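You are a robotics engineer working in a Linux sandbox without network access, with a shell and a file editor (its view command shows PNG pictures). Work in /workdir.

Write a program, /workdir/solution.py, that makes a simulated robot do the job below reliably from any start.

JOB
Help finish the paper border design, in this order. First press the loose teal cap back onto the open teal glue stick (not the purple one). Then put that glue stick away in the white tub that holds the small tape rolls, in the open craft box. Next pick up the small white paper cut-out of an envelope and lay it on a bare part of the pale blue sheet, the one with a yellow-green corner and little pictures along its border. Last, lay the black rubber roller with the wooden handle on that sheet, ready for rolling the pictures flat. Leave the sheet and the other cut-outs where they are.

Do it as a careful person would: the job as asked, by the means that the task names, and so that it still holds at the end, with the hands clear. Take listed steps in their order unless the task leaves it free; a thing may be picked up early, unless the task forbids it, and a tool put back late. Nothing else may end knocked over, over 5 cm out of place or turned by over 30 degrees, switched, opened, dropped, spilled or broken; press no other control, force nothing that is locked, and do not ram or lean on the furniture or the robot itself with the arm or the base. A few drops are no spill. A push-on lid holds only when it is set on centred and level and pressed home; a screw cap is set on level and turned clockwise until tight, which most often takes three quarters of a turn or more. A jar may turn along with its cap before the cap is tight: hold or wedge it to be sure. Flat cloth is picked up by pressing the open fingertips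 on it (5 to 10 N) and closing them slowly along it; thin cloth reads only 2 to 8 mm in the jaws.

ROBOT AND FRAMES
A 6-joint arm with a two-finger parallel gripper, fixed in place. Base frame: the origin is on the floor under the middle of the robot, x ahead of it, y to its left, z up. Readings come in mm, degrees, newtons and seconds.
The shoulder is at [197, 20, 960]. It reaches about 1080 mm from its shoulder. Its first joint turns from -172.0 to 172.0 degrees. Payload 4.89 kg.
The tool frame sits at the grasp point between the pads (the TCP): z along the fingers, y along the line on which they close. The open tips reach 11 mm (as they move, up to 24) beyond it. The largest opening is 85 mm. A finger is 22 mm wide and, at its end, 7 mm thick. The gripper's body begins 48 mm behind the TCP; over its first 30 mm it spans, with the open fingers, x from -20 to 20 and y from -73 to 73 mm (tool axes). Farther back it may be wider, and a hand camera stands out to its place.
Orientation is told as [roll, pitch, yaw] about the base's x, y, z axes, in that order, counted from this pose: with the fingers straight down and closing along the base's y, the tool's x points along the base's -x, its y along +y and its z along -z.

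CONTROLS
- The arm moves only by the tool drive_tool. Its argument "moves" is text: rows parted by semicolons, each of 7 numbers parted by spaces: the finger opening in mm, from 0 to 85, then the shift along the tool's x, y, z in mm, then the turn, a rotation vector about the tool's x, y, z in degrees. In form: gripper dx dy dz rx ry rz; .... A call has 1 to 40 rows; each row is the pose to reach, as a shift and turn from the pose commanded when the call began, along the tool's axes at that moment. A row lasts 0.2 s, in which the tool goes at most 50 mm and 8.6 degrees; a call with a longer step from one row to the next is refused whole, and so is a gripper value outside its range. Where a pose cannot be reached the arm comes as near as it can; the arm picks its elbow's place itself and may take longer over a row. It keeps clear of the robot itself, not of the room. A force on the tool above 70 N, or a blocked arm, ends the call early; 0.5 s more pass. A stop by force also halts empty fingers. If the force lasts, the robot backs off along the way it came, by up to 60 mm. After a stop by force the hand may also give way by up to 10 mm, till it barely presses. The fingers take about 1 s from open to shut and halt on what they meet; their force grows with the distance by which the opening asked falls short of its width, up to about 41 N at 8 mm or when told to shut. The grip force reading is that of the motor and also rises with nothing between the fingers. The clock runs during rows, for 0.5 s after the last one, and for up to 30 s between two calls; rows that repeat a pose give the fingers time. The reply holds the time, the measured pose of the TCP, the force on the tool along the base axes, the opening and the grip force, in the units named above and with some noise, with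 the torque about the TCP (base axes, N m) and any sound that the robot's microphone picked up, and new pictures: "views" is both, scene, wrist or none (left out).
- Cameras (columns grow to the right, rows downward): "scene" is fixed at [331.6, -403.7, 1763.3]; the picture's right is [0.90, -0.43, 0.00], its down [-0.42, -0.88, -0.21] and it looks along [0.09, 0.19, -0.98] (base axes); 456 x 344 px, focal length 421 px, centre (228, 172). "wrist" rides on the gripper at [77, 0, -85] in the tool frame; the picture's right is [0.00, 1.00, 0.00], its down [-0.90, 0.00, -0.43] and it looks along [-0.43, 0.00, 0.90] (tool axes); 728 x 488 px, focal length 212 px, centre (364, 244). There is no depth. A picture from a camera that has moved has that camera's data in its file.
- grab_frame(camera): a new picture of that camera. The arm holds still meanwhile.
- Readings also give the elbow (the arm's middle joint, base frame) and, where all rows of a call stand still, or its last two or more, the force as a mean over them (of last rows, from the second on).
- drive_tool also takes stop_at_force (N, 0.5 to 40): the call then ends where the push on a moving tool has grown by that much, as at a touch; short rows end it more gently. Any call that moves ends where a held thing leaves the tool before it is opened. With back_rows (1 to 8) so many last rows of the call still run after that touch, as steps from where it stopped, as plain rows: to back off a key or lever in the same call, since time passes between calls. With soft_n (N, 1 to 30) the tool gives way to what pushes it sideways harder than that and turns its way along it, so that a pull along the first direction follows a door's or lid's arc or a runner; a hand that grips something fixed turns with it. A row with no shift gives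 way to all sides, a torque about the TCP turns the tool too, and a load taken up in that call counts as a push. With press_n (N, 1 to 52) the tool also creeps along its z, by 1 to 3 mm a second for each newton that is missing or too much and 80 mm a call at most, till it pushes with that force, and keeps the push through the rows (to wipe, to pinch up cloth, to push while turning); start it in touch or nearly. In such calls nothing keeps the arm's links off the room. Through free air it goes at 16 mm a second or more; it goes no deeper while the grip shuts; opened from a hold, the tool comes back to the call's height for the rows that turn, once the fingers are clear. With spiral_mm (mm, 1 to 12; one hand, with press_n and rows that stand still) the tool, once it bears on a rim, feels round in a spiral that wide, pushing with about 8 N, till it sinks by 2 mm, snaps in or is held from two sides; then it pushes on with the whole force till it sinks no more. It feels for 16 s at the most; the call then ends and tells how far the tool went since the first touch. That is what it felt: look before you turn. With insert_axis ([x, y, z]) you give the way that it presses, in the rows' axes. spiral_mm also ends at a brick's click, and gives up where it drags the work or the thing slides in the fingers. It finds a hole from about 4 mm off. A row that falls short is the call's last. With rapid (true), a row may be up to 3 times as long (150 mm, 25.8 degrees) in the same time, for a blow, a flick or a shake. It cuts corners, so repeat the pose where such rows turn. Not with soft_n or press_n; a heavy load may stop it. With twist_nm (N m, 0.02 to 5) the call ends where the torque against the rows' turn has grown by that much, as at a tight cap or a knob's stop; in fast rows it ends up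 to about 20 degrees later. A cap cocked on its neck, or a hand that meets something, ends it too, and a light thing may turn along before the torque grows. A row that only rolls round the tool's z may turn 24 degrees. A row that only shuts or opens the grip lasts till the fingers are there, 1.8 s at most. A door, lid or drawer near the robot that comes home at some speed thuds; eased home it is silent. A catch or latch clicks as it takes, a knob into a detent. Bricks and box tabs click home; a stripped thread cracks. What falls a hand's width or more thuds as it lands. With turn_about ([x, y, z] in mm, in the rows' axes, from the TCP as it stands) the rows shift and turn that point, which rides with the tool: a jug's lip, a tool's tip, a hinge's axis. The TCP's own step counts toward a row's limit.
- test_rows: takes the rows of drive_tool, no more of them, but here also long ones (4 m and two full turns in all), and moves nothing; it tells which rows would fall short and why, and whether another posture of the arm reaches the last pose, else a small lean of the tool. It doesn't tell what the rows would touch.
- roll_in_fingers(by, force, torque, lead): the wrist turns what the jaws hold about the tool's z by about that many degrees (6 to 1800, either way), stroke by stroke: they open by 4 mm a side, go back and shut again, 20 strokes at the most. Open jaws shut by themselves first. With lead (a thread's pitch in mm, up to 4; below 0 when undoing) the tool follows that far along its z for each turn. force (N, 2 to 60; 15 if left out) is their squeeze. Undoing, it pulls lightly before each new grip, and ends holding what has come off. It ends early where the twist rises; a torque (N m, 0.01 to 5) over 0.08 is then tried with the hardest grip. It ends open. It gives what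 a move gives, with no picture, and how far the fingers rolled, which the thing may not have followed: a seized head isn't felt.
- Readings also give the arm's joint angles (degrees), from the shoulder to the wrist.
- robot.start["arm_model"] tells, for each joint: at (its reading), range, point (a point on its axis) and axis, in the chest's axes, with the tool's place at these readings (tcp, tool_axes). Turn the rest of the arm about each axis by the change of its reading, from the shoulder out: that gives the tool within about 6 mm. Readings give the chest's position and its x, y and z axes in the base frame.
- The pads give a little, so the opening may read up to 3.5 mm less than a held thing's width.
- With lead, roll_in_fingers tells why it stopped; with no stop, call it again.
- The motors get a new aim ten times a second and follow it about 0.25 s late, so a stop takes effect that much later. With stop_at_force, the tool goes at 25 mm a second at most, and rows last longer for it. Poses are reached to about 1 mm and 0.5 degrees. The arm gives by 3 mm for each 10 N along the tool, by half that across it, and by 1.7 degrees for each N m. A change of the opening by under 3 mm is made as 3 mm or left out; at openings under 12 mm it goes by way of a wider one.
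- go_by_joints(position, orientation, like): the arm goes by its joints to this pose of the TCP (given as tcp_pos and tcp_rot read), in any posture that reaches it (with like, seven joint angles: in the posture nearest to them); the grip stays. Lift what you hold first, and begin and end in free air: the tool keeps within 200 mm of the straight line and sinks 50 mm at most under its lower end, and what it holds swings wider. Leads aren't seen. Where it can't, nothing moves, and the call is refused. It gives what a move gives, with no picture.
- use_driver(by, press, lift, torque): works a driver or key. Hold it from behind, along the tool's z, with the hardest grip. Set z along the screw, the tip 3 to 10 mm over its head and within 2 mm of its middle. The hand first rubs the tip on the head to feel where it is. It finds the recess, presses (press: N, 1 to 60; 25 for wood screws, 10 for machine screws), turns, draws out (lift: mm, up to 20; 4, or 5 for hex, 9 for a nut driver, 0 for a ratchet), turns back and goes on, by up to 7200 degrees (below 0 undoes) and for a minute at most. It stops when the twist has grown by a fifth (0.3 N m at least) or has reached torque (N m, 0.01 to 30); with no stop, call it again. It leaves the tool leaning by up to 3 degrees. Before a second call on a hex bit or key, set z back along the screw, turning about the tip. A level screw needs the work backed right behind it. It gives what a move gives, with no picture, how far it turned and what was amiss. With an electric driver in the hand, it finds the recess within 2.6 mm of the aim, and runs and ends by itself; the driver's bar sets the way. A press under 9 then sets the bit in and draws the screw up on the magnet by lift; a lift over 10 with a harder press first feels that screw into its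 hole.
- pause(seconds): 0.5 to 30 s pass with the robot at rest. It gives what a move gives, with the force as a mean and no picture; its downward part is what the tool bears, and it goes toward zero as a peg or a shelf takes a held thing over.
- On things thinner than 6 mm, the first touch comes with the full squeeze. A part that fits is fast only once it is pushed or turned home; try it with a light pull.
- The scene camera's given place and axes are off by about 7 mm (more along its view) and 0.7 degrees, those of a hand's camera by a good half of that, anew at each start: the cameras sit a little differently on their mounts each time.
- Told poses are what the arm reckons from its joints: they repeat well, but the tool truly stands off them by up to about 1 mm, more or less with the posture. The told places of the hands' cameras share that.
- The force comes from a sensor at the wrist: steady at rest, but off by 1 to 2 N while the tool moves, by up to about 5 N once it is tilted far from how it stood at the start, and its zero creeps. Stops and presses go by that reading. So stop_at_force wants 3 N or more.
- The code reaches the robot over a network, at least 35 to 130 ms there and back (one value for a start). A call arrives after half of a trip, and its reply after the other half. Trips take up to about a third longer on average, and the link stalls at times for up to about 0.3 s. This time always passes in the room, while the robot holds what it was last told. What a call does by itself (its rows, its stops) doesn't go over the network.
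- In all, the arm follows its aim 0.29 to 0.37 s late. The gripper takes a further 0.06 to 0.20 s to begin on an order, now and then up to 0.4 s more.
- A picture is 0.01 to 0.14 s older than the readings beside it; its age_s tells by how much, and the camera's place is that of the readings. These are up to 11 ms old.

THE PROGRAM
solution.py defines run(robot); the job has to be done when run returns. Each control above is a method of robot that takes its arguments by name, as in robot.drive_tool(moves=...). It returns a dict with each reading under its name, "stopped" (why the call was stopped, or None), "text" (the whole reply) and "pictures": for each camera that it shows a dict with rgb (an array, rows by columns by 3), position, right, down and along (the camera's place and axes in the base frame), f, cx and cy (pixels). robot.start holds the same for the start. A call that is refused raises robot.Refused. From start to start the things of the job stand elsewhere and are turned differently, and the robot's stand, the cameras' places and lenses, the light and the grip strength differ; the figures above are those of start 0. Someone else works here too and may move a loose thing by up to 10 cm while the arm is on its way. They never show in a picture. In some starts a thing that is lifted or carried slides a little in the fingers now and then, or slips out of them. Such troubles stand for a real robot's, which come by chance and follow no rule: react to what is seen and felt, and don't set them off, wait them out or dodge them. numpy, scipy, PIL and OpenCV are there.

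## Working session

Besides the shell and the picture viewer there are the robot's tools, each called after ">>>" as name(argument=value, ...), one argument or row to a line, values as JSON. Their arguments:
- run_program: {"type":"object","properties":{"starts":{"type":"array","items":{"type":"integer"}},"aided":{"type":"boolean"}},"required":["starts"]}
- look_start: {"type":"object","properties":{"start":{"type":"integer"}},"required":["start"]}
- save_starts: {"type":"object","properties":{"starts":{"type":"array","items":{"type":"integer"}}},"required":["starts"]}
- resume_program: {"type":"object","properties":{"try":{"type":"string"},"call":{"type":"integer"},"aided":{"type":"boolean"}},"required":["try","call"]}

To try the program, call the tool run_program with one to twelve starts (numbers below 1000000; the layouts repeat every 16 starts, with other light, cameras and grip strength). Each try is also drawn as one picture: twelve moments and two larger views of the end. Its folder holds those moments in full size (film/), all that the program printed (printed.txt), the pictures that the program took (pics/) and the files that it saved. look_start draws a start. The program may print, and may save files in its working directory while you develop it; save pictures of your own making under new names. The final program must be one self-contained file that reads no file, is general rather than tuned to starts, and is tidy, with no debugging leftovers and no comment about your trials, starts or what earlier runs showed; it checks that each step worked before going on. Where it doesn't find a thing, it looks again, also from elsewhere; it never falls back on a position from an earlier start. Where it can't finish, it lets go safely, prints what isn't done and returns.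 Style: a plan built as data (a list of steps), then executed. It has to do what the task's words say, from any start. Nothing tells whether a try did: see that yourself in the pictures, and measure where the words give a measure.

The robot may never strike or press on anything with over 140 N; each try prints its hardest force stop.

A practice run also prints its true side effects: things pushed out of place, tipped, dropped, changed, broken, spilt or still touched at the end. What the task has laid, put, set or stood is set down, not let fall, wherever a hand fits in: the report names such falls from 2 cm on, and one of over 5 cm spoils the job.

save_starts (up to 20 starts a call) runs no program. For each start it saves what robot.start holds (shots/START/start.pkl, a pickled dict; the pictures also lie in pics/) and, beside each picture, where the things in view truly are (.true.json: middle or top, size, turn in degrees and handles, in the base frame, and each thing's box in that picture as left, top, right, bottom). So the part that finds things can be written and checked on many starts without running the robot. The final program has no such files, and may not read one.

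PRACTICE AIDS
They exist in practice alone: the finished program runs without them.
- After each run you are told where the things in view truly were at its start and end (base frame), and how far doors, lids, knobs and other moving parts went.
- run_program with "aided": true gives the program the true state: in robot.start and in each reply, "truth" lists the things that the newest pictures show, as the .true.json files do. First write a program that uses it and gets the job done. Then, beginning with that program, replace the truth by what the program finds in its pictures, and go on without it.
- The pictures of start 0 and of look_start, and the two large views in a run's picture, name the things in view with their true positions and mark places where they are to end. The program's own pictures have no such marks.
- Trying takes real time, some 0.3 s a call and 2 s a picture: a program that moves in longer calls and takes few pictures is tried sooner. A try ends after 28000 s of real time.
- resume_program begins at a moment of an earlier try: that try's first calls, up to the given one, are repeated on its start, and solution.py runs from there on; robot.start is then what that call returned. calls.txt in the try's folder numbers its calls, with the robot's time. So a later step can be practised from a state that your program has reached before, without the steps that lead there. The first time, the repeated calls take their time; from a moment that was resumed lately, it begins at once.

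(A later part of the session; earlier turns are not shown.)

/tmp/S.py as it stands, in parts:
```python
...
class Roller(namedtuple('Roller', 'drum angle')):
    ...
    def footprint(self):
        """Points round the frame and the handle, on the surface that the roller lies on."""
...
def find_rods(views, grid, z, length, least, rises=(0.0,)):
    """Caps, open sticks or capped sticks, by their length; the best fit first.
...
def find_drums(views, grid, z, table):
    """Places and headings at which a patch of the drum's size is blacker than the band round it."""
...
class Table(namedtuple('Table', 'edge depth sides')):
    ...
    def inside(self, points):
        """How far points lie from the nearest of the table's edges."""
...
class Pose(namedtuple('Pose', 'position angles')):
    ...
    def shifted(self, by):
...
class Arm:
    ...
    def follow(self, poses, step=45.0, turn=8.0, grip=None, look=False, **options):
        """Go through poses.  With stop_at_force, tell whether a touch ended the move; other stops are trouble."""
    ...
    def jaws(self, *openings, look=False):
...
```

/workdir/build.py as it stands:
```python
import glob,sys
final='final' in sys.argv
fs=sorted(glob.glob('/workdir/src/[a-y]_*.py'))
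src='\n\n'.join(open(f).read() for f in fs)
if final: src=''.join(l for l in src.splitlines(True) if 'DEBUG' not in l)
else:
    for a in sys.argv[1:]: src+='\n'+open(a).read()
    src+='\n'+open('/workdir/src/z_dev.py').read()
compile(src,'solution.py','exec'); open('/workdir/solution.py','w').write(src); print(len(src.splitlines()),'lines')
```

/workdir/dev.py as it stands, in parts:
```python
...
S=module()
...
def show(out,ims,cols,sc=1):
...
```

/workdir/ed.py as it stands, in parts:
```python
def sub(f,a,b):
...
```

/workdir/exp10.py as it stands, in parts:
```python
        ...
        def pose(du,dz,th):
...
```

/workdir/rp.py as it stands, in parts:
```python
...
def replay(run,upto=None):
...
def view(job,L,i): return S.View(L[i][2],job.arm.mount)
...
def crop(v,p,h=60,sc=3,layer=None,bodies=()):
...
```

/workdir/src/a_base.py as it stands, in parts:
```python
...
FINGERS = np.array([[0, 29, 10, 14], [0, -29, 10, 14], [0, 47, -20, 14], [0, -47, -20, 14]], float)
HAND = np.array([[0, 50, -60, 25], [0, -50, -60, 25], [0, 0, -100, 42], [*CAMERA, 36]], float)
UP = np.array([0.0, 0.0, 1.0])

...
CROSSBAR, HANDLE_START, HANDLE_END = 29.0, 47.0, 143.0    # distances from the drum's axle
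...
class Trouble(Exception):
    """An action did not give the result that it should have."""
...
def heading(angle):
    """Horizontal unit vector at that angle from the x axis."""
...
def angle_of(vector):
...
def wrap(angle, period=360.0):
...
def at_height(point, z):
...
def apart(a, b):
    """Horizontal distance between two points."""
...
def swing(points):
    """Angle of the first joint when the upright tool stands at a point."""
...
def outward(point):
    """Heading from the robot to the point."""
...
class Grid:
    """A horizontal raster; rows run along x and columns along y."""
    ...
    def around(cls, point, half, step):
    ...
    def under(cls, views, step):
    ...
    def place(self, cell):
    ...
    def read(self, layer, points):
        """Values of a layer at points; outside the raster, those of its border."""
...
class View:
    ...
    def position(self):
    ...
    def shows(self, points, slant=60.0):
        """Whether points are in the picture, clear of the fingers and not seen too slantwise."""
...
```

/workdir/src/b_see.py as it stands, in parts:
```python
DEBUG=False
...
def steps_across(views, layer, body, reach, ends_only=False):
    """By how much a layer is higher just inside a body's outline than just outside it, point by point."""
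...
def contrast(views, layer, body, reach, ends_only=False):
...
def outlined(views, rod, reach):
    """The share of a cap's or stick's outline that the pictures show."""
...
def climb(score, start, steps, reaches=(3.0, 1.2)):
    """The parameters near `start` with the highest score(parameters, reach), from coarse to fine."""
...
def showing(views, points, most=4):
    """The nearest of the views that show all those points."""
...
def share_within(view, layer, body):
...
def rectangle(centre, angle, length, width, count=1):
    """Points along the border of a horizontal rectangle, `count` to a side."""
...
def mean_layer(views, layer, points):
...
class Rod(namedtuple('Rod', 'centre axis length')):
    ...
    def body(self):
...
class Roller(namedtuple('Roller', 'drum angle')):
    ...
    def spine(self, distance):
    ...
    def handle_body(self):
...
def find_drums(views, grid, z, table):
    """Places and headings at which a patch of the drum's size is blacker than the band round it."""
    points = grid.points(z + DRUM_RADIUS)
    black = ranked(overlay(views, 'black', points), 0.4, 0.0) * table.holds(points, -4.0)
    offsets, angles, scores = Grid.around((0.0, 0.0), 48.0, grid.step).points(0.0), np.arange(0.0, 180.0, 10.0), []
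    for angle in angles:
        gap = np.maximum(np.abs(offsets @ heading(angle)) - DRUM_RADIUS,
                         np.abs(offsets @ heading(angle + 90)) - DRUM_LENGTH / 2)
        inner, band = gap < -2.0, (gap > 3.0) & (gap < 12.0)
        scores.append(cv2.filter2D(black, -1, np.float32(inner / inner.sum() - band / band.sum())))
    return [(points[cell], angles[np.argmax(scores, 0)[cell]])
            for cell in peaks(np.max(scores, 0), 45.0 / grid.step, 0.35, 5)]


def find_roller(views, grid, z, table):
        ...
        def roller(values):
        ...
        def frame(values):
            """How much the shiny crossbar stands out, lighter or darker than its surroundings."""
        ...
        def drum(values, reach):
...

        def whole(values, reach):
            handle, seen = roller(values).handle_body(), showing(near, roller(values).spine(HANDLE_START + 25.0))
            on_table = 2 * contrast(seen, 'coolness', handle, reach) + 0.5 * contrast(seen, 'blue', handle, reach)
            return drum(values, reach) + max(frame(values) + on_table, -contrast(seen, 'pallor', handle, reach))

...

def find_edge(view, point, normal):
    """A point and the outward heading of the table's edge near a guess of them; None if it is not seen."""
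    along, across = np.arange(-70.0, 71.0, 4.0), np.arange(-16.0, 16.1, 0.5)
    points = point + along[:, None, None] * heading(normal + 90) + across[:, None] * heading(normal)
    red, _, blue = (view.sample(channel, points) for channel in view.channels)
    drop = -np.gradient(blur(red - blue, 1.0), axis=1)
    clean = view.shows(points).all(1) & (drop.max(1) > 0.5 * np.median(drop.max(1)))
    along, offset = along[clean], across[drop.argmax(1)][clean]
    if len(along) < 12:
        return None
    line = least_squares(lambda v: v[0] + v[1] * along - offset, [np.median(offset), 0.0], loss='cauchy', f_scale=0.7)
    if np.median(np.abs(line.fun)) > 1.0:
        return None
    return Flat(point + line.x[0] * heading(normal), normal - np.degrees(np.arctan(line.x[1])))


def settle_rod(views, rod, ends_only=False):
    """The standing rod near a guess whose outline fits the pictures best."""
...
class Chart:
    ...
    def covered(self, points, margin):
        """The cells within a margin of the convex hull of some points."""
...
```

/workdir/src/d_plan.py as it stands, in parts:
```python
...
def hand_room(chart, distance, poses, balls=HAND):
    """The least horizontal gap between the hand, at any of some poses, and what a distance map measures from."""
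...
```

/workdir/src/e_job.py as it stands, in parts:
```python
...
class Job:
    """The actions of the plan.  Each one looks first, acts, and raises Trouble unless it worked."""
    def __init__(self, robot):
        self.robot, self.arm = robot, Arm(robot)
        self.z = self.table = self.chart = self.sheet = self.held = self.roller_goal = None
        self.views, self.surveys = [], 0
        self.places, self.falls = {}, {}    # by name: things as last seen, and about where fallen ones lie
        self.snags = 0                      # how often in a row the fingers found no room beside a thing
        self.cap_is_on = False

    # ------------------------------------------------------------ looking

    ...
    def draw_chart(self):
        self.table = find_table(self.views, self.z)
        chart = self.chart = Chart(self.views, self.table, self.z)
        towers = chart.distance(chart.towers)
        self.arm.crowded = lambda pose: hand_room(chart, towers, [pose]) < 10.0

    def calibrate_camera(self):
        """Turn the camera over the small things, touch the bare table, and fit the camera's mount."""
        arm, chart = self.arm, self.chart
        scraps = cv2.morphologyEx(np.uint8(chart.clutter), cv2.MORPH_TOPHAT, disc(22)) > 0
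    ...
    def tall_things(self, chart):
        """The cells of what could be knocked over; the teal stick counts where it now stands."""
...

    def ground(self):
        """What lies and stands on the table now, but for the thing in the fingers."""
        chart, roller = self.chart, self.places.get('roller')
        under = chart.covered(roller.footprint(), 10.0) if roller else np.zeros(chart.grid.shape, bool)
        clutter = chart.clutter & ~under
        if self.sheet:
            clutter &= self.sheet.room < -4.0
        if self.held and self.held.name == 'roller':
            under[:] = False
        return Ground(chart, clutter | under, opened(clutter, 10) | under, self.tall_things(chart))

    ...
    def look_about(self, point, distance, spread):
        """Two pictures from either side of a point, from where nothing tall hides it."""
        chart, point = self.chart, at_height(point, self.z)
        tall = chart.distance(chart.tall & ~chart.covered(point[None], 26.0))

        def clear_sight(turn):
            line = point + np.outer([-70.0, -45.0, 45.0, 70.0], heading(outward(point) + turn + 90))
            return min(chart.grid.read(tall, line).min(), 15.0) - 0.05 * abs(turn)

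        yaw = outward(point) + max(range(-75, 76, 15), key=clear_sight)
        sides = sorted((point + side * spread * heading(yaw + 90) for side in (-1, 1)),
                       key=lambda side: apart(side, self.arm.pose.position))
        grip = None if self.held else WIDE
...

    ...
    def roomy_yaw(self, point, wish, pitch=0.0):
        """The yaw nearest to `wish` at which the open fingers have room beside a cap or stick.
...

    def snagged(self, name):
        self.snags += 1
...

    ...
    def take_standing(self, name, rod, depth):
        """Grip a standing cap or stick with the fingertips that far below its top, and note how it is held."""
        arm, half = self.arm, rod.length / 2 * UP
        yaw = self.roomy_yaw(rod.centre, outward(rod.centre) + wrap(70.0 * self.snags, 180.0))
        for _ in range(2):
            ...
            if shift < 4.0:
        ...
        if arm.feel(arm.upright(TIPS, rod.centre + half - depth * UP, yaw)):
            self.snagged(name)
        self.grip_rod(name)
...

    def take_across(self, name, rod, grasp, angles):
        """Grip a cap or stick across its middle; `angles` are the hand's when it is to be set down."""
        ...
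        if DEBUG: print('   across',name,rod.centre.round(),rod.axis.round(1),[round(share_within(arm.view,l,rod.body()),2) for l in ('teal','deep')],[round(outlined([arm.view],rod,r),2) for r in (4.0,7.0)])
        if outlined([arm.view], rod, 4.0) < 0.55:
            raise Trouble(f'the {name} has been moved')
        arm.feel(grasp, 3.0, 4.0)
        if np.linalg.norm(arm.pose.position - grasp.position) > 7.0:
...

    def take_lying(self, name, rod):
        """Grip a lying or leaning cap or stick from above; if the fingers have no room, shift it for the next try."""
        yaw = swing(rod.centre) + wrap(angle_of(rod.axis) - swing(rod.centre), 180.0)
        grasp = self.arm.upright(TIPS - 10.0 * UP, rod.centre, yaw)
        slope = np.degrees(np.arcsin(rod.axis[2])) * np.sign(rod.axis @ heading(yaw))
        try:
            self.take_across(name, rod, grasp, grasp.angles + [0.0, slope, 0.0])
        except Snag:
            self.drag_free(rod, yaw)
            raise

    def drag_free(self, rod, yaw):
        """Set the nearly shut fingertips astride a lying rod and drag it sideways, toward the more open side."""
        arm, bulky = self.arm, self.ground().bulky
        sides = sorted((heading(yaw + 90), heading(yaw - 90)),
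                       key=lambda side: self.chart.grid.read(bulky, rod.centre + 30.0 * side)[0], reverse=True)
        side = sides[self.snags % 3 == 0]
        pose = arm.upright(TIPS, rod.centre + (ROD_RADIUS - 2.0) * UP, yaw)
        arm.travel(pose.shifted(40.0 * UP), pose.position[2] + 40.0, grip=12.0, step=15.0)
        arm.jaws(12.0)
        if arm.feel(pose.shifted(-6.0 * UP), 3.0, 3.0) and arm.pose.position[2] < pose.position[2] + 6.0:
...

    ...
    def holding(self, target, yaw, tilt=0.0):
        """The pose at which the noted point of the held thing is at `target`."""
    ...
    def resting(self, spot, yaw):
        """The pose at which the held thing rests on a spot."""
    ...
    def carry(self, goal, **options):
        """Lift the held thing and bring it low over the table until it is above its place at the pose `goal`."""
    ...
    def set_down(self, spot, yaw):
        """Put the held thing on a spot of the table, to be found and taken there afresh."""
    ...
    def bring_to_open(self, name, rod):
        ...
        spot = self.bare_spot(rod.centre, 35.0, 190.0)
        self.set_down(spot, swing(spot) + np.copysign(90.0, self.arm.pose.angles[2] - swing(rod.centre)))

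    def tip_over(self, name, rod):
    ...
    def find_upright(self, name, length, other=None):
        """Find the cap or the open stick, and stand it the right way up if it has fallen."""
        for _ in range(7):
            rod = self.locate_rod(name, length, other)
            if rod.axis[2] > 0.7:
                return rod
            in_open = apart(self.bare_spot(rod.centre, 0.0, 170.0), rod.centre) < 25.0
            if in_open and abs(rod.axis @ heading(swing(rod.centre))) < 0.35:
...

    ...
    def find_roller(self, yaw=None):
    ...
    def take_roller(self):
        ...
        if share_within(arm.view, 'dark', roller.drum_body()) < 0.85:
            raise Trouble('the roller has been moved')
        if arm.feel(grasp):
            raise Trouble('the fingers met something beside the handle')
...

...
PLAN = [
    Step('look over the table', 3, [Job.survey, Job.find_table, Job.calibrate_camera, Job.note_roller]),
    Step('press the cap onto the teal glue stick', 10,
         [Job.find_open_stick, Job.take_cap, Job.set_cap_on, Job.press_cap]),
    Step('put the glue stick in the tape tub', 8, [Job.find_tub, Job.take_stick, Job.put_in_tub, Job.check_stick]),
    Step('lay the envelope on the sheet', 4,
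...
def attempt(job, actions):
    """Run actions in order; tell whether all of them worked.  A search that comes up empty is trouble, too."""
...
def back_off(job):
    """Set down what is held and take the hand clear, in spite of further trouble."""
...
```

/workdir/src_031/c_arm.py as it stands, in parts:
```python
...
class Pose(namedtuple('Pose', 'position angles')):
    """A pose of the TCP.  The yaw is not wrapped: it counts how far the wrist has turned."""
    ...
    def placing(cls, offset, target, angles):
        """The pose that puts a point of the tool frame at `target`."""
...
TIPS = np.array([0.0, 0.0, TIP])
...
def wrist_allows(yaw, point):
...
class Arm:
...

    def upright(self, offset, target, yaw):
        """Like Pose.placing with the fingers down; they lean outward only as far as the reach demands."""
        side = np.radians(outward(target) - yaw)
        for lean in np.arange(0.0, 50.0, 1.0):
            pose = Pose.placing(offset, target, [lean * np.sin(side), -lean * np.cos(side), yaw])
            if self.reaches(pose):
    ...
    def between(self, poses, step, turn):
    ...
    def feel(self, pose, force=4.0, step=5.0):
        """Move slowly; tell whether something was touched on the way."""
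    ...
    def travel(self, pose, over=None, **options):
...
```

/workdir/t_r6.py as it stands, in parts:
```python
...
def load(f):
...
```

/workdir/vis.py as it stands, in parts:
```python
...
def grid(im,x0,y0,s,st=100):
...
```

```bash
cd /workdir; cat > t_r4.py <<'E'
from rp import *
ims=[]
job,L=replay('033_start205',14)
p=np.array([558,-339,765.])
for i in (25,26,27,28,29,35,36,37):
    v=view(job,L,i); ims.append(crop(v,p,60,3))
S.DEBUG=True
for a in ((27,28),(35,36)):
    V=[view(job,L,i) for i in a]
    r=S.find_rods(V,S.Grid.around(p,170.,2.),job.z,28.,.5,(0.,14.,35.)); print(r[:2])
job,L=replay('033_start209',14)
v=view(job,L,89); print(S.find_roller([v],S.Grid.around([490,6],120.,2.),job.z,job.table)); ims.append(crop(v,np.array([485,50,760.]),90,2))
show('v/a.png',ims,3,1)
E
python3 t_r4.py
```

```text
Done: look over the table.
[(1.5, 0.88, [560.0, -339.0, 764.0], [0.0, 0.0, 1.0]), (0.82, 0.59, [535.0, -356.0, 780.0], [0.0, 0.0, 1.0]), (0.81, 0.58, [559.0, -340.0, 763.0], [0.46, 0.89, 0.0]), (0.77, 0.54, [535.0, -356.0, 764.0], [0.0, 0.0, 1.0])]
[Rod(centre=array([ 560.48343325, -339.2743125 ,  764.1       ]), axis=array([0., 0., 1.]), length=28.0), Rod(centre=array([ 534.96762995, -356.0147484 ,  780.20679043]), axis=array([0., 0., 1.]), length=28.0)]
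[(1.0, 0.67, [560.0, -339.0, 764.0], [0.0, 0.0, 1.0]), (0.78, 0.58, [557.0, -341.0, 772.0], [0.86, 0.48, 0.18]), (0.75, 0.57, [535.0, -356.0, 770.0], [0.0, 0.0, 1.0]), (0.7, 0.52, [535.0, -355.0, 764.0], [0.0, 0.0, 1.0])]
[Rod(centre=array([ 559.95207375, -339.15795895,  764.1       ]), axis=array([0., 0., 1.]), length=28.0), Rod(centre=array([ 556.70665435, -341.25395747,  771.91678572]), axis=array([0.85906736, 0.47975814, 0.17842478]), length=28.0)]
    rol [ 400. -502.  291.] 0.4 0.27 0.429
    rol [668. -27. 207.] -0.02 0.09 -0.006
    rol [1092.  142.  187.] -0.02 0.17 -0.012
    rol [388. 193. 259.] -0.02 0.03 -0.002
    rol [ 698. -923.   80.] -0.05 0.28 -0.051
Done: look over the table.
[(1.71, 0.95, [436.0, -405.0, 790.0], [0.0, 0.0, 1.0]), (0.57, 0.42, [813.0, -327.0, 762.0], [0.44, 0.9, 0.0]), (0.43, 0.34, [409.0, -394.0, 762.0], [-0.92, 0.38, 0.0]), (0.4, 0.32, [413.0, -387.0, 762.0], [-0.77, 0.63, 0.0])]
    rol [491.   5. 100.] 0.29 0.36 0.421
Roller(drum=array([491.1487206 ,   5.06247268, 765.7       ]), angle=np.float64(99.89220101868574))
```

View /workdir/v/a.png

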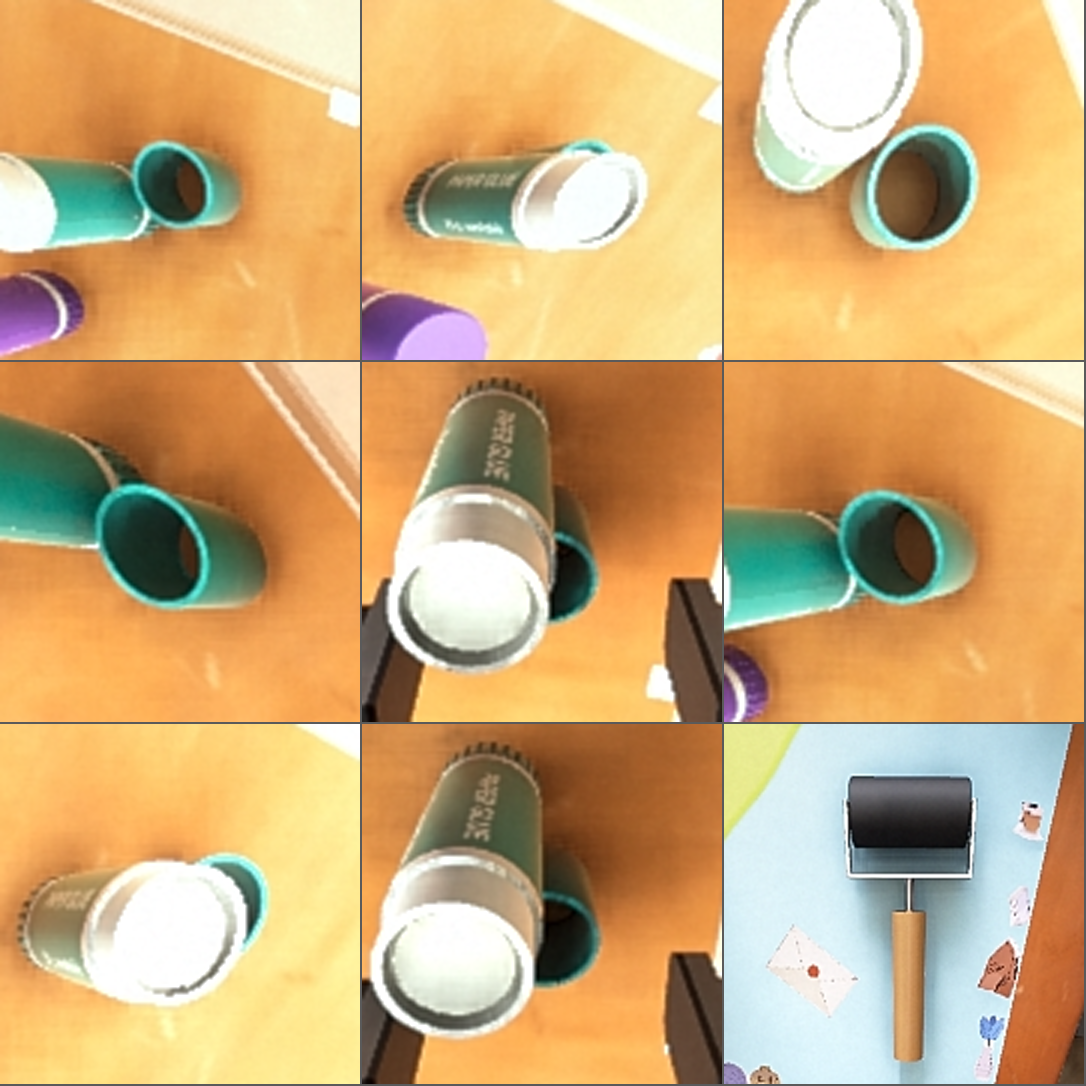

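```bash
cd /workdir; cat > t_r4.py <<'E'
from rp import *
ims=[]
job,L=replay('033_start209',89)
c=job.chart; z=job.z; V=c.views
g=job.roller_goal[0]; print(g, c.grid.read(job.sheet.room,g.footprint()).round())
v=view(job,L,89); print(S.find_roller([v],S.Grid.around(g.drum,120.,2.),job.z,job.table))
S.DEBUG=True; S.find_roller([v],S.Grid.around(g.drum,120.,2.),job.z,job.table)
gr=S.Grid.around(g.drum,120.,2.); print(S.find_drums([v],gr,job.z,job.table)); print(job.table)
ims.append(v.rgb); ims.append(v.black)
show('v/a.png',ims,2,.8)
E
python3 t_r4.py
```

```text
Done: look over the table.
Done: press the cap onto the teal glue stick.
Done: put the glue stick in the tape tub.
Done: lay the envelope on the sheet.
Trouble: the roller does not lie on the sheet.
Roller(drum=array([490.67562975,   6.75858587, 765.7       ]), angle=100) [31. 27. 23. 25. 28. 33. 28. 37. 47. 57. 70. 52. 32. 34. 31. 37. 52. 57.
 61. 65. 69. 57. 52. 55. 33. 34. 34. 34.]
Roller(drum=array([489.26828953,  16.93194056, 765.7       ]), angle=np.float64(281.8168517714781))
    rol [489.  17. 282.] -0.21 0.32 0.486
[(array([490.67562975,   8.75858587, 765.7       ]), np.float64(100.0))]
Table(edge=Flat(centre=array([ 351.48843588, -354.80791526,  749.7       ]), angle=np.float64(180.21016831626514)), depth=np.float64(734.0), sides=array([-549.56648574,  554.43351426]))
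```

View /workdir/v/a.png

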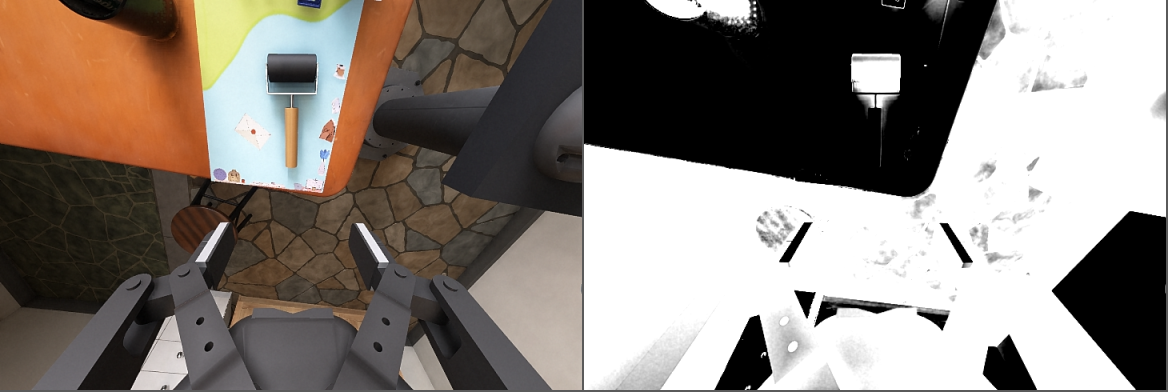

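```bash
cd /workdir; cat > e1.py <<'E'
from ed import *
between('b_see.py','        def whole(values, reach):','def find_edge(','''        def on_paper(values, reach):
            """How much the wooden handle stands out from a pale ground."""
            seen = showing(near, roller(values).spine(HANDLE_START + 25.0))
            return -float(np.clip(steps_across(seen, 'pallor', roller(values).handle_body(), reach), -0.5, 0.5).mean())

        def whole(values, reach):
            handle, seen = roller(values).handle_body(), showing(near, roller(values).spine(HANDLE_START + 25.0))
            on_table = 2 * contrast(seen, 'coolness', handle, reach) + 0.5 * contrast(seen, 'blue', handle, reach)
            return drum(values, reach) + max(frame(values) + on_table, 2 * on_paper(values, reach))

        if not near:
            continue
        start = climb(drum, [*place[:2], angle], [3.0, 3.0, 6.0], (4.0, 2.0))
        for turn in (0.0, 180.0):
            starts = [start + [*heading(start[2])[:2] * shift, turn] for shift in range(-12, 13, 3)]
            values = climb(whole, max(starts, key=lambda values: whole(values, 2.5)), [2.0, 2.0, 4.0], (2.5, 1.5))
            core = rectangle(at_height(values, level), values[2], 12.0, 44.0, 5)
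            mark = max(frame(values), on_paper(values, 2.5) - 0.1)
            fit = mark * max(drum(values, 2.5), 0.0) * mean_layer(near, 'dark', core[None]).mean() * 4
            if DEBUG: print('    rol',values.round(),round(frame(values),2),round(on_paper(values,2.5),2),round(drum(values,2.5),2),round(float(fit),3))
            if fit > best_fit:
                best, best_fit = roller(values), fit
    return best


''')
sub('b_see.py',"45.0 / grid.step, 0.35, 5)]","45.0 / grid.step, 0.35, 4)]")
# grasps near tall things
sub('c_arm.py','''    def upright(self, offset, target, yaw):
        """Like Pose.placing with the fingers down; they lean outward only as far as the reach demands."""
''','''    def upright(self, offset, target, yaw, pitch=0.0):
        """Like Pose.placing with the fingers down or at a pitch; they lean outward as far as the reach demands."""
''')
sub('c_arm.py',"[lean * np.sin(side), -lean * np.cos(side), yaw]","[lean * np.sin(side), pitch - lean * np.cos(side), yaw]")
sub('e_job.py','''    def ground(self):''','''    def tall_round(self, point):
        """Distance map of the tall things round a point, but for what stands on it."""
        return self.chart.distance(self.tall_things(self.chart) & ~self.chart.covered(point[None], 23.0))

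    def cramped(self, rod):
        """Whether something tall stands so near a low thing that the upright hand does not fit over it."""
        return rod.centre[2] < self.z + 30.0 and self.chart.grid.read(self.tall_round(rod.centre), rod.centre)[0] < 45.0

    def ground(self):''')
sub('e_job.py','''        chart, point = self.chart, at_height(point, self.z)
        tall = chart.distance(chart.tall & ~chart.covered(point[None], 26.0))
''','''        chart, point, tall = self.chart, at_height(point, self.z), self.tall_round(point)
''')
sub('e_job.py','''        chart = self.chart
        distance = chart.distance(chart.tall & ~chart.covered(point[None], 23.0))
        balls = np.vstack([FINGERS, HAND]) if pitch else FINGERS

        def merit(yaw):
            room = hand_room(chart, distance, [Pose.placing(TIPS * pitch / 90.0, point, [0.0, pitch, yaw])], balls)
''','''        distance, balls = self.tall_round(point), WHOLE_HAND if pitch else FINGERS

        def merit(yaw):
            room = hand_room(self.chart, distance, [Pose.placing(TIPS - 6.0 * UP, point, [0.0, pitch, yaw])], balls)
''')
sub('a_base.py',"UP = np.array([0.0, 0.0, 1.0])","WHOLE_HAND = np.vstack([FINGERS, HAND])\nUP = np.array([0.0, 0.0, 1.0])")
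sub('e_job.py','''    def snagged(self, name):''','''    def doubt(self, name, place):
        """A picture from close by misses a thing: seek it anew, unless that has twice led back to the same place."""
        self.doubts.append(place)
        if sum(apart(place, earlier) < 5.0 for earlier in self.doubts) < 3:
            raise Trouble(f'the {name} has been moved')

    def snagged(self, name):''')
sub('e_job.py',"        self.cap_is_on = False\n\n","        self.doubts = []                    # places at which a thing was missed just before gripping it\n        self.cap_is_on = False\n\n")
between('e_job.py','        arm, half = self.arm, rod.length / 2 * UP','            self.snagged(name)','''        arm, half, pitch = self.arm, rod.length / 2 * UP, -20.0 * self.cramped(rod)
        yaw = self.roomy_yaw(rod.centre, outward(rod.centre) + wrap(70.0 * self.snags, 180.0), pitch)
        for _ in range(2):
            hover = arm.upright(TIPS, rod.centre + half + 14.0 * UP, yaw, pitch)
            arm.travel(hover, max(hover.position[2] + 25.0, self.z + 135.0), grip=50.0, look=True)
            seen = settle_rod([arm.view], rod, True)
            if share_within(arm.view, 'teal', seen.body()) < 0.3:
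                self.doubt(name, rod.centre)
                break
            rod, shift = seen, apart(seen.centre, rod.centre)
            if shift < 4.0:
                break
        if arm.feel(arm.upright(TIPS, rod.centre + half - depth * UP, yaw, pitch)):
''')
sub('e_job.py','''        if outlined([arm.view], rod, 4.0) < 0.55:
            raise Trouble(f'the {name} has been moved')
''','''        if outlined([arm.view], rod, 4.0) < 0.55:
            self.doubt(name, rod.centre)
''')
sub('e_job.py','''            raise Trouble('the roller has been moved')
''','''            self.doubt('roller', roller.drum)
''')
between('e_job.py','    def take_lying(','    def drag_free(','''    def take_lying(self, name, rod):
        """Grip a lying or leaning cap or stick from above; if the fingers have no room, shift it for the next try.

        To keep clear of tall things the hand may lean, take a stick off its middle, or take the cap by its ends.
        """
        yaw = swing(rod.centre) + wrap(angle_of(rod.axis) - swing(rod.centre), 180.0)
        shifts, turns = ((0.0,), (0, 180, -180, 90, -90)) if name == 'cap' else ((0.0, 24.0, -24.0), (0, 180, -180))
        grasps = [self.arm.upright(TIPS - (4.5 if pitch else 10.0) * UP, rod.centre + by * rod.axis, yaw + turn, pitch)
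                  for pitch, by, turn in itertools.product((0.0, -25.0, 25.0), shifts, turns)
                  if wrist_allows(yaw + turn, rod.centre)]
        tall = self.chart.distance(self.tall_things(self.chart))
        grasp = max(grasps, key=lambda grasp: min(hand_room(self.chart, tall, [grasp], WHOLE_HAND), 3.0))
        slope = np.degrees(np.arcsin(rod.axis[2])) * np.round(rod.axis @ heading(grasp.angles[2]))
        try:
            self.take_across(name, rod, grasp, grasp.angles + [0.0, slope, 0.0])
        except Snag:
            self.drag_free(rod, yaw)
            raise

''')
sub('e_job.py','''        self.set_down(spot, swing(spot) + np.copysign(90.0, self.arm.pose.angles[2] - swing(rod.centre)))
''','''        turn = 0.0 if rod.standing else wrap(swing(spot) + 90.0 - angle_of(rod.axis), 180.0)
        self.set_down(spot, self.arm.pose.angles[2] + turn)
''')
sub('e_job.py','''            if rod.axis[2] > 0.7:
                return rod
''','''            if rod.axis[2] > 0.7 and not self.cramped(rod):
                return rod
''')
sub('e_job.py','''"""Find the cap or the open stick, and stand it the right way up if it has fallen."""''','''"""Find the cap or the open stick; if it has fallen, stand it the right way up where the hand has room."""''')
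E
python3 e1.py; cat dev_drop.py; cat dev_resume.py; python3 t_r4.py | tail -6; python3 t_r6.py | cut -c1-400 | sed 's/\[\[.*\]\]//'
```

```text
# forced drops: open the fingers for a moment while something is carried
import inspect as _i
BUDGET={'cap':2,'glue stick':2,'roller':2}; RATE={'cap':1/28,'glue stick':1/14,'roller':1/24}
class _Drop:
    def __init__(s,r):
        s.r=r; s.start=r.start; s.Refused=r.Refused; s.left=dict(BUDGET)
        s.rng=np.random.default_rng(int(abs(r.start['pictures']['scene']['position'][0])*1000)+SEED)
    def __getattr__(s,n): return getattr(s.r,n)
    def drive_tool(s,**k):
        st=_i.stack(0); job=next((f.frame.f_locals['self'] for f in st if isinstance(f.frame.f_locals.get('self'),Job)),None)
        fs=[f.function for f in st]; rows=k['moves'].split('; ')
        if job and job.held and s.left.get(job.held.name) and 'follow' in fs and 'stop_at_force' not in k and 'let_go' not in fs:
            n=int(s.rng.geometric(RATE[job.held.name]))
            if 1<n<len(rows):
                s.left[job.held.name]-=1
                rows=(rows+rows[-1:]*5)[:min(n+4,40)]
                for j in range(n-1,len(rows)): rows[j]='42 '+rows[j].split(' ',1)[1]
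                r=s.r.drive_tool(moves='; '.join(rows),views='none'); print('DROP',job.held.name,[f for f in fs[2:6]],np.round(r['tcp_pos']),'call',len(s.r.log))
                s.r.drive_tool(moves='42 0 0 0 0 0 0; 42 0 0 0 0 0 0; 42 0 0 0 0 0 0',views='none')
                r=dict(s.r.drive_tool(moves='42 0 0 -5 0 0 0',views='none')); r['stopped']='the held thing left the tool'; r['opening']=10.0
                return r
        return s.r.drive_tool(**k)
SEED=1
_real=run
def DEV_RUN(robot): _real(_Drop(robot))
# resume after the cap is on: fresh survey, then the tub step
def DEV_RUN(robot):
    robot.start=dict(robot.start); robot.start['pictures']=robot.grab_frame(camera='scene')['pictures']
    job=Job(robot); job.cap_is_on=True; job.arm.ceiling=1100.
    attempt(job,PLAN[0].actions); job.falls['glue stick']=np.array(FALL)
    for _ in range(6):
        if attempt(job,PLAN[2].actions): print('ok'); break
        back_off(job)
FALL=[630.,-170.,750.]
 61. 65. 69. 57. 52. 55. 33. 34. 34. 34.]
Roller(drum=array([491.13977045,   5.09447639, 765.7       ]), angle=np.float64(99.84850395847671))
    rol [491.   5. 100.] 0.3 0.37 0.36 0.424
    rol [489.  17. 281.] -0.18 0.17 0.33 0.096
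[(array([490.67562975,   8.75858587, 765.7       ]), np.float64(100.0))]
Table(edge=Flat(centre=array([ 351.48843588, -354.80791526,  749.7       ]), angle=np.float64(180.21016831626514)), depth=np.float64(734.0), sides=array([-549.56648574,  554.43351426]))
025_start0 survey (426,-593,28)  | 76:(427,-591,28) 77:(427,-591,28) 80:(416,-622,339) 81:(417,-621,338) 82:(417,-621,338) 83:(417,-621,338) 84:(417,-621,338) 94:(542,62,99)
025_start1 survey (401,-503,291)  | 74:(400,-502,291) 75:(400,-502,290) 85:(492,13,100)
025_start2 survey (618,-740,313)  | 76:(619,-744,310) 77:(617,-742,311) 87:(592,-40,100)
025_start3 survey (505,-618,39)  | 76:(505,-618,39) 77:(505,-617,39) 86:(589,62,100)
026_start1 survey (399,-502,291)  | 74:(400,-502,291) 75:(400,-502,290) 85:(491,13,100)
026_start3 survey (505,-618,39)  | 76:(505,-618,39) 77:(505,-618,39) 86:(589,63,100)
026_start4 survey (589,-690,305)  | 75:(588,-690,305) 76:(588,-690,305) 86:(623,20,120)
026_start8 survey (455,-716,343)  | 74:(457,-715,343) 75:(456,-716,342) 84:(548,-4,98) 85:(548,-4,98) 86:(549,-4,98) 87:(548,-4,98) 95:(543,5,100)
029_start109 survey (650,-500,178)  | 75:(650,-500,178) 77:(650,-500,178) 81:(648,-517,216) 82:(649,-517,216) 92:(591,64,100)
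029_start110 survey (409,-772,338)  | 75:(409,-770,337) 76:(408,-770,337) 85:(491,11,100)
029_start111 survey (374,-583,345)  | 155:(375,-583,345) 156:(374,-582,345) 163:(429,-545,346) 164:(430,-547,347) 165:None S173:(429,-546,347) 174:(429,-546,347) 183:(493,9,100)
029_start112 survey (426,-592,27)  | 76:(426,-592,28) 77:(426,-592,28) 84:(678,-328,360) 85:(678,-329,360) 86:None S94:(678,-329,360) 95:(679,-328,360) 98:(736,-326,3) 99:(735,-326,3) 106:(756,-278,356) 107:(757,-279,357) 108:None S114:(757,-277,356) 115:(756,-279,357) 123:(543,53,100)
029_start113 survey (398,-502,291)  | S89:(398,-503,291) S104:(398,-502,291) S119:(398,-503,291) 120:(399,-503,291) 121:(399,-503,291) 122:(398,-503,291) 126:(398,-503,291) 127:(399,-503,291) 128:(398,-503,291) 129:(399,-504,291) 130:(398,-503,291) 134:(398,-503,291) 135:(399,-503,290) 136:(399,-503,291) 137:(398,-503,290) 138:(398,-503,29
029_start114 survey (617,-741,310)  | 75:(619,-743,310) 76:(620,-744,310) 86:(592,-42,100)
029_start115 survey (505,-617,40)  | 75:(505,-617,39) 76:(505,-618,40) 85:(590,63,100)
029_start116 survey (587,-690,304)  | 91:(583,-686,304) 92:(584,-686,305) 99:(579,-681,306) 100:(581,-684,306) 101:(579,-680,306) 102:(582,-684,306) 111:(592,6,100)
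032_start200 survey (457,-717,342)  |
032_start201 survey (455,-724,322)  |
032_start202 survey None  |
032_start204 survey (502,-670,213)  |
```

```bash
cd /workdir; cat > dev_near.py <<'E'
# leave the cap right beside a stick, then go on with the plan
def DEV_RUN(robot):
    rng=np.random.default_rng(int(abs(robot.start['pictures']['scene']['position'][0])*1000)+SEED)
    job=Job(robot); arm=job.arm
    attempt(job,PLAN[0].actions)
    def place(job):
        stick=job.places['glue stick'].centre
        purple=stick+[-23.,-50.,0.]
        base,d=(stick,rng.uniform(-20,110)) if rng.random()<.5 else (purple,rng.uniform(-130,0))
        spot=at_height(base+rng.uniform(32,42)*heading(d),job.z)
        yaw=swing(spot)+wrap(d+180-swing(spot))
        tilt=-rng.choice([25.,55.,55.])
        if tilt<-30: yaw=swing(spot)+wrap(d-swing(spot)); tilt=-tilt
        yaw=float(np.clip(yaw,swing(spot)-165,swing(spot)+165))
        far=spot+70*heading(d)
        job.carry(job.resting(far,yaw))
        arm.follow([job.holding(far+30*UP,yaw,tilt),job.holding(spot+30*UP,yaw,tilt),job.holding(spot+(24 if tilt<0 else 14)*UP,yaw,tilt)],step=12.)
        arm.jaws(40.,40.); print('LEFT',spot.round(),round(d),tilt,'call',len(robot.log))
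        arm.follow([arm.pose.shifted(40*heading(d)+25*UP)],step=10.)
        job.held=None; job.falls['cap']=spot
    for _ in range(3):
        if attempt(job,[Job.find_open_stick,Job.take_cap,place]): break
        back_off(job)
    back_off(job)
    for _ in range(6):
        if attempt(job,PLAN[1].actions): print('ok'); break
        back_off(job)
    back_off(job)
SEED=1
E
python3 build.py dev_near.py; cat > t_r7.py <<'E'
from t_r6 import *
S.DEBUG=True
d=load(f'v/rol_032_start202.pkl'); z=d['z']; T=d['table']; V=[v for i,(v,w) in d['views'].items()]
g=S.Grid.under(V,2.); print(T,g.low,g.shape); print(S.find_drums(V,g,z,T)); print([v.shows(np.array([650,-810,766.])) for v in V], T.inside(np.array([[650,-810,766.]])))
E
python3 t_r7.py
```

```text
2149 lines
Table(edge=Flat(centre=array([403.74889745,  -1.76169808, 749.5       ]), angle=np.float64(179.75)), depth=np.float64(713.9075223579371), sides=(np.float64(-152.04143762690794), np.float64(936.9850876979932))) [ 114.24359622 -938.74913713] (np.int64(506), np.int64(609))
[(array([1070.24359622,  139.25086287,  765.5       ]), np.float64(90.0)), (array([432.24359622, 137.25086287, 765.5       ]), np.float64(100.0)), (array([526.24359622, 141.25086287, 765.5       ]), np.float64(90.0)), (array([726.24359622, -68.74913713, 765.5       ]), np.float64(120.0))]
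[np.False_, np.False_, np.True_, np.False_, np.False_, np.False_, np.False_, np.False_, np.False_] [129.82894935]
```

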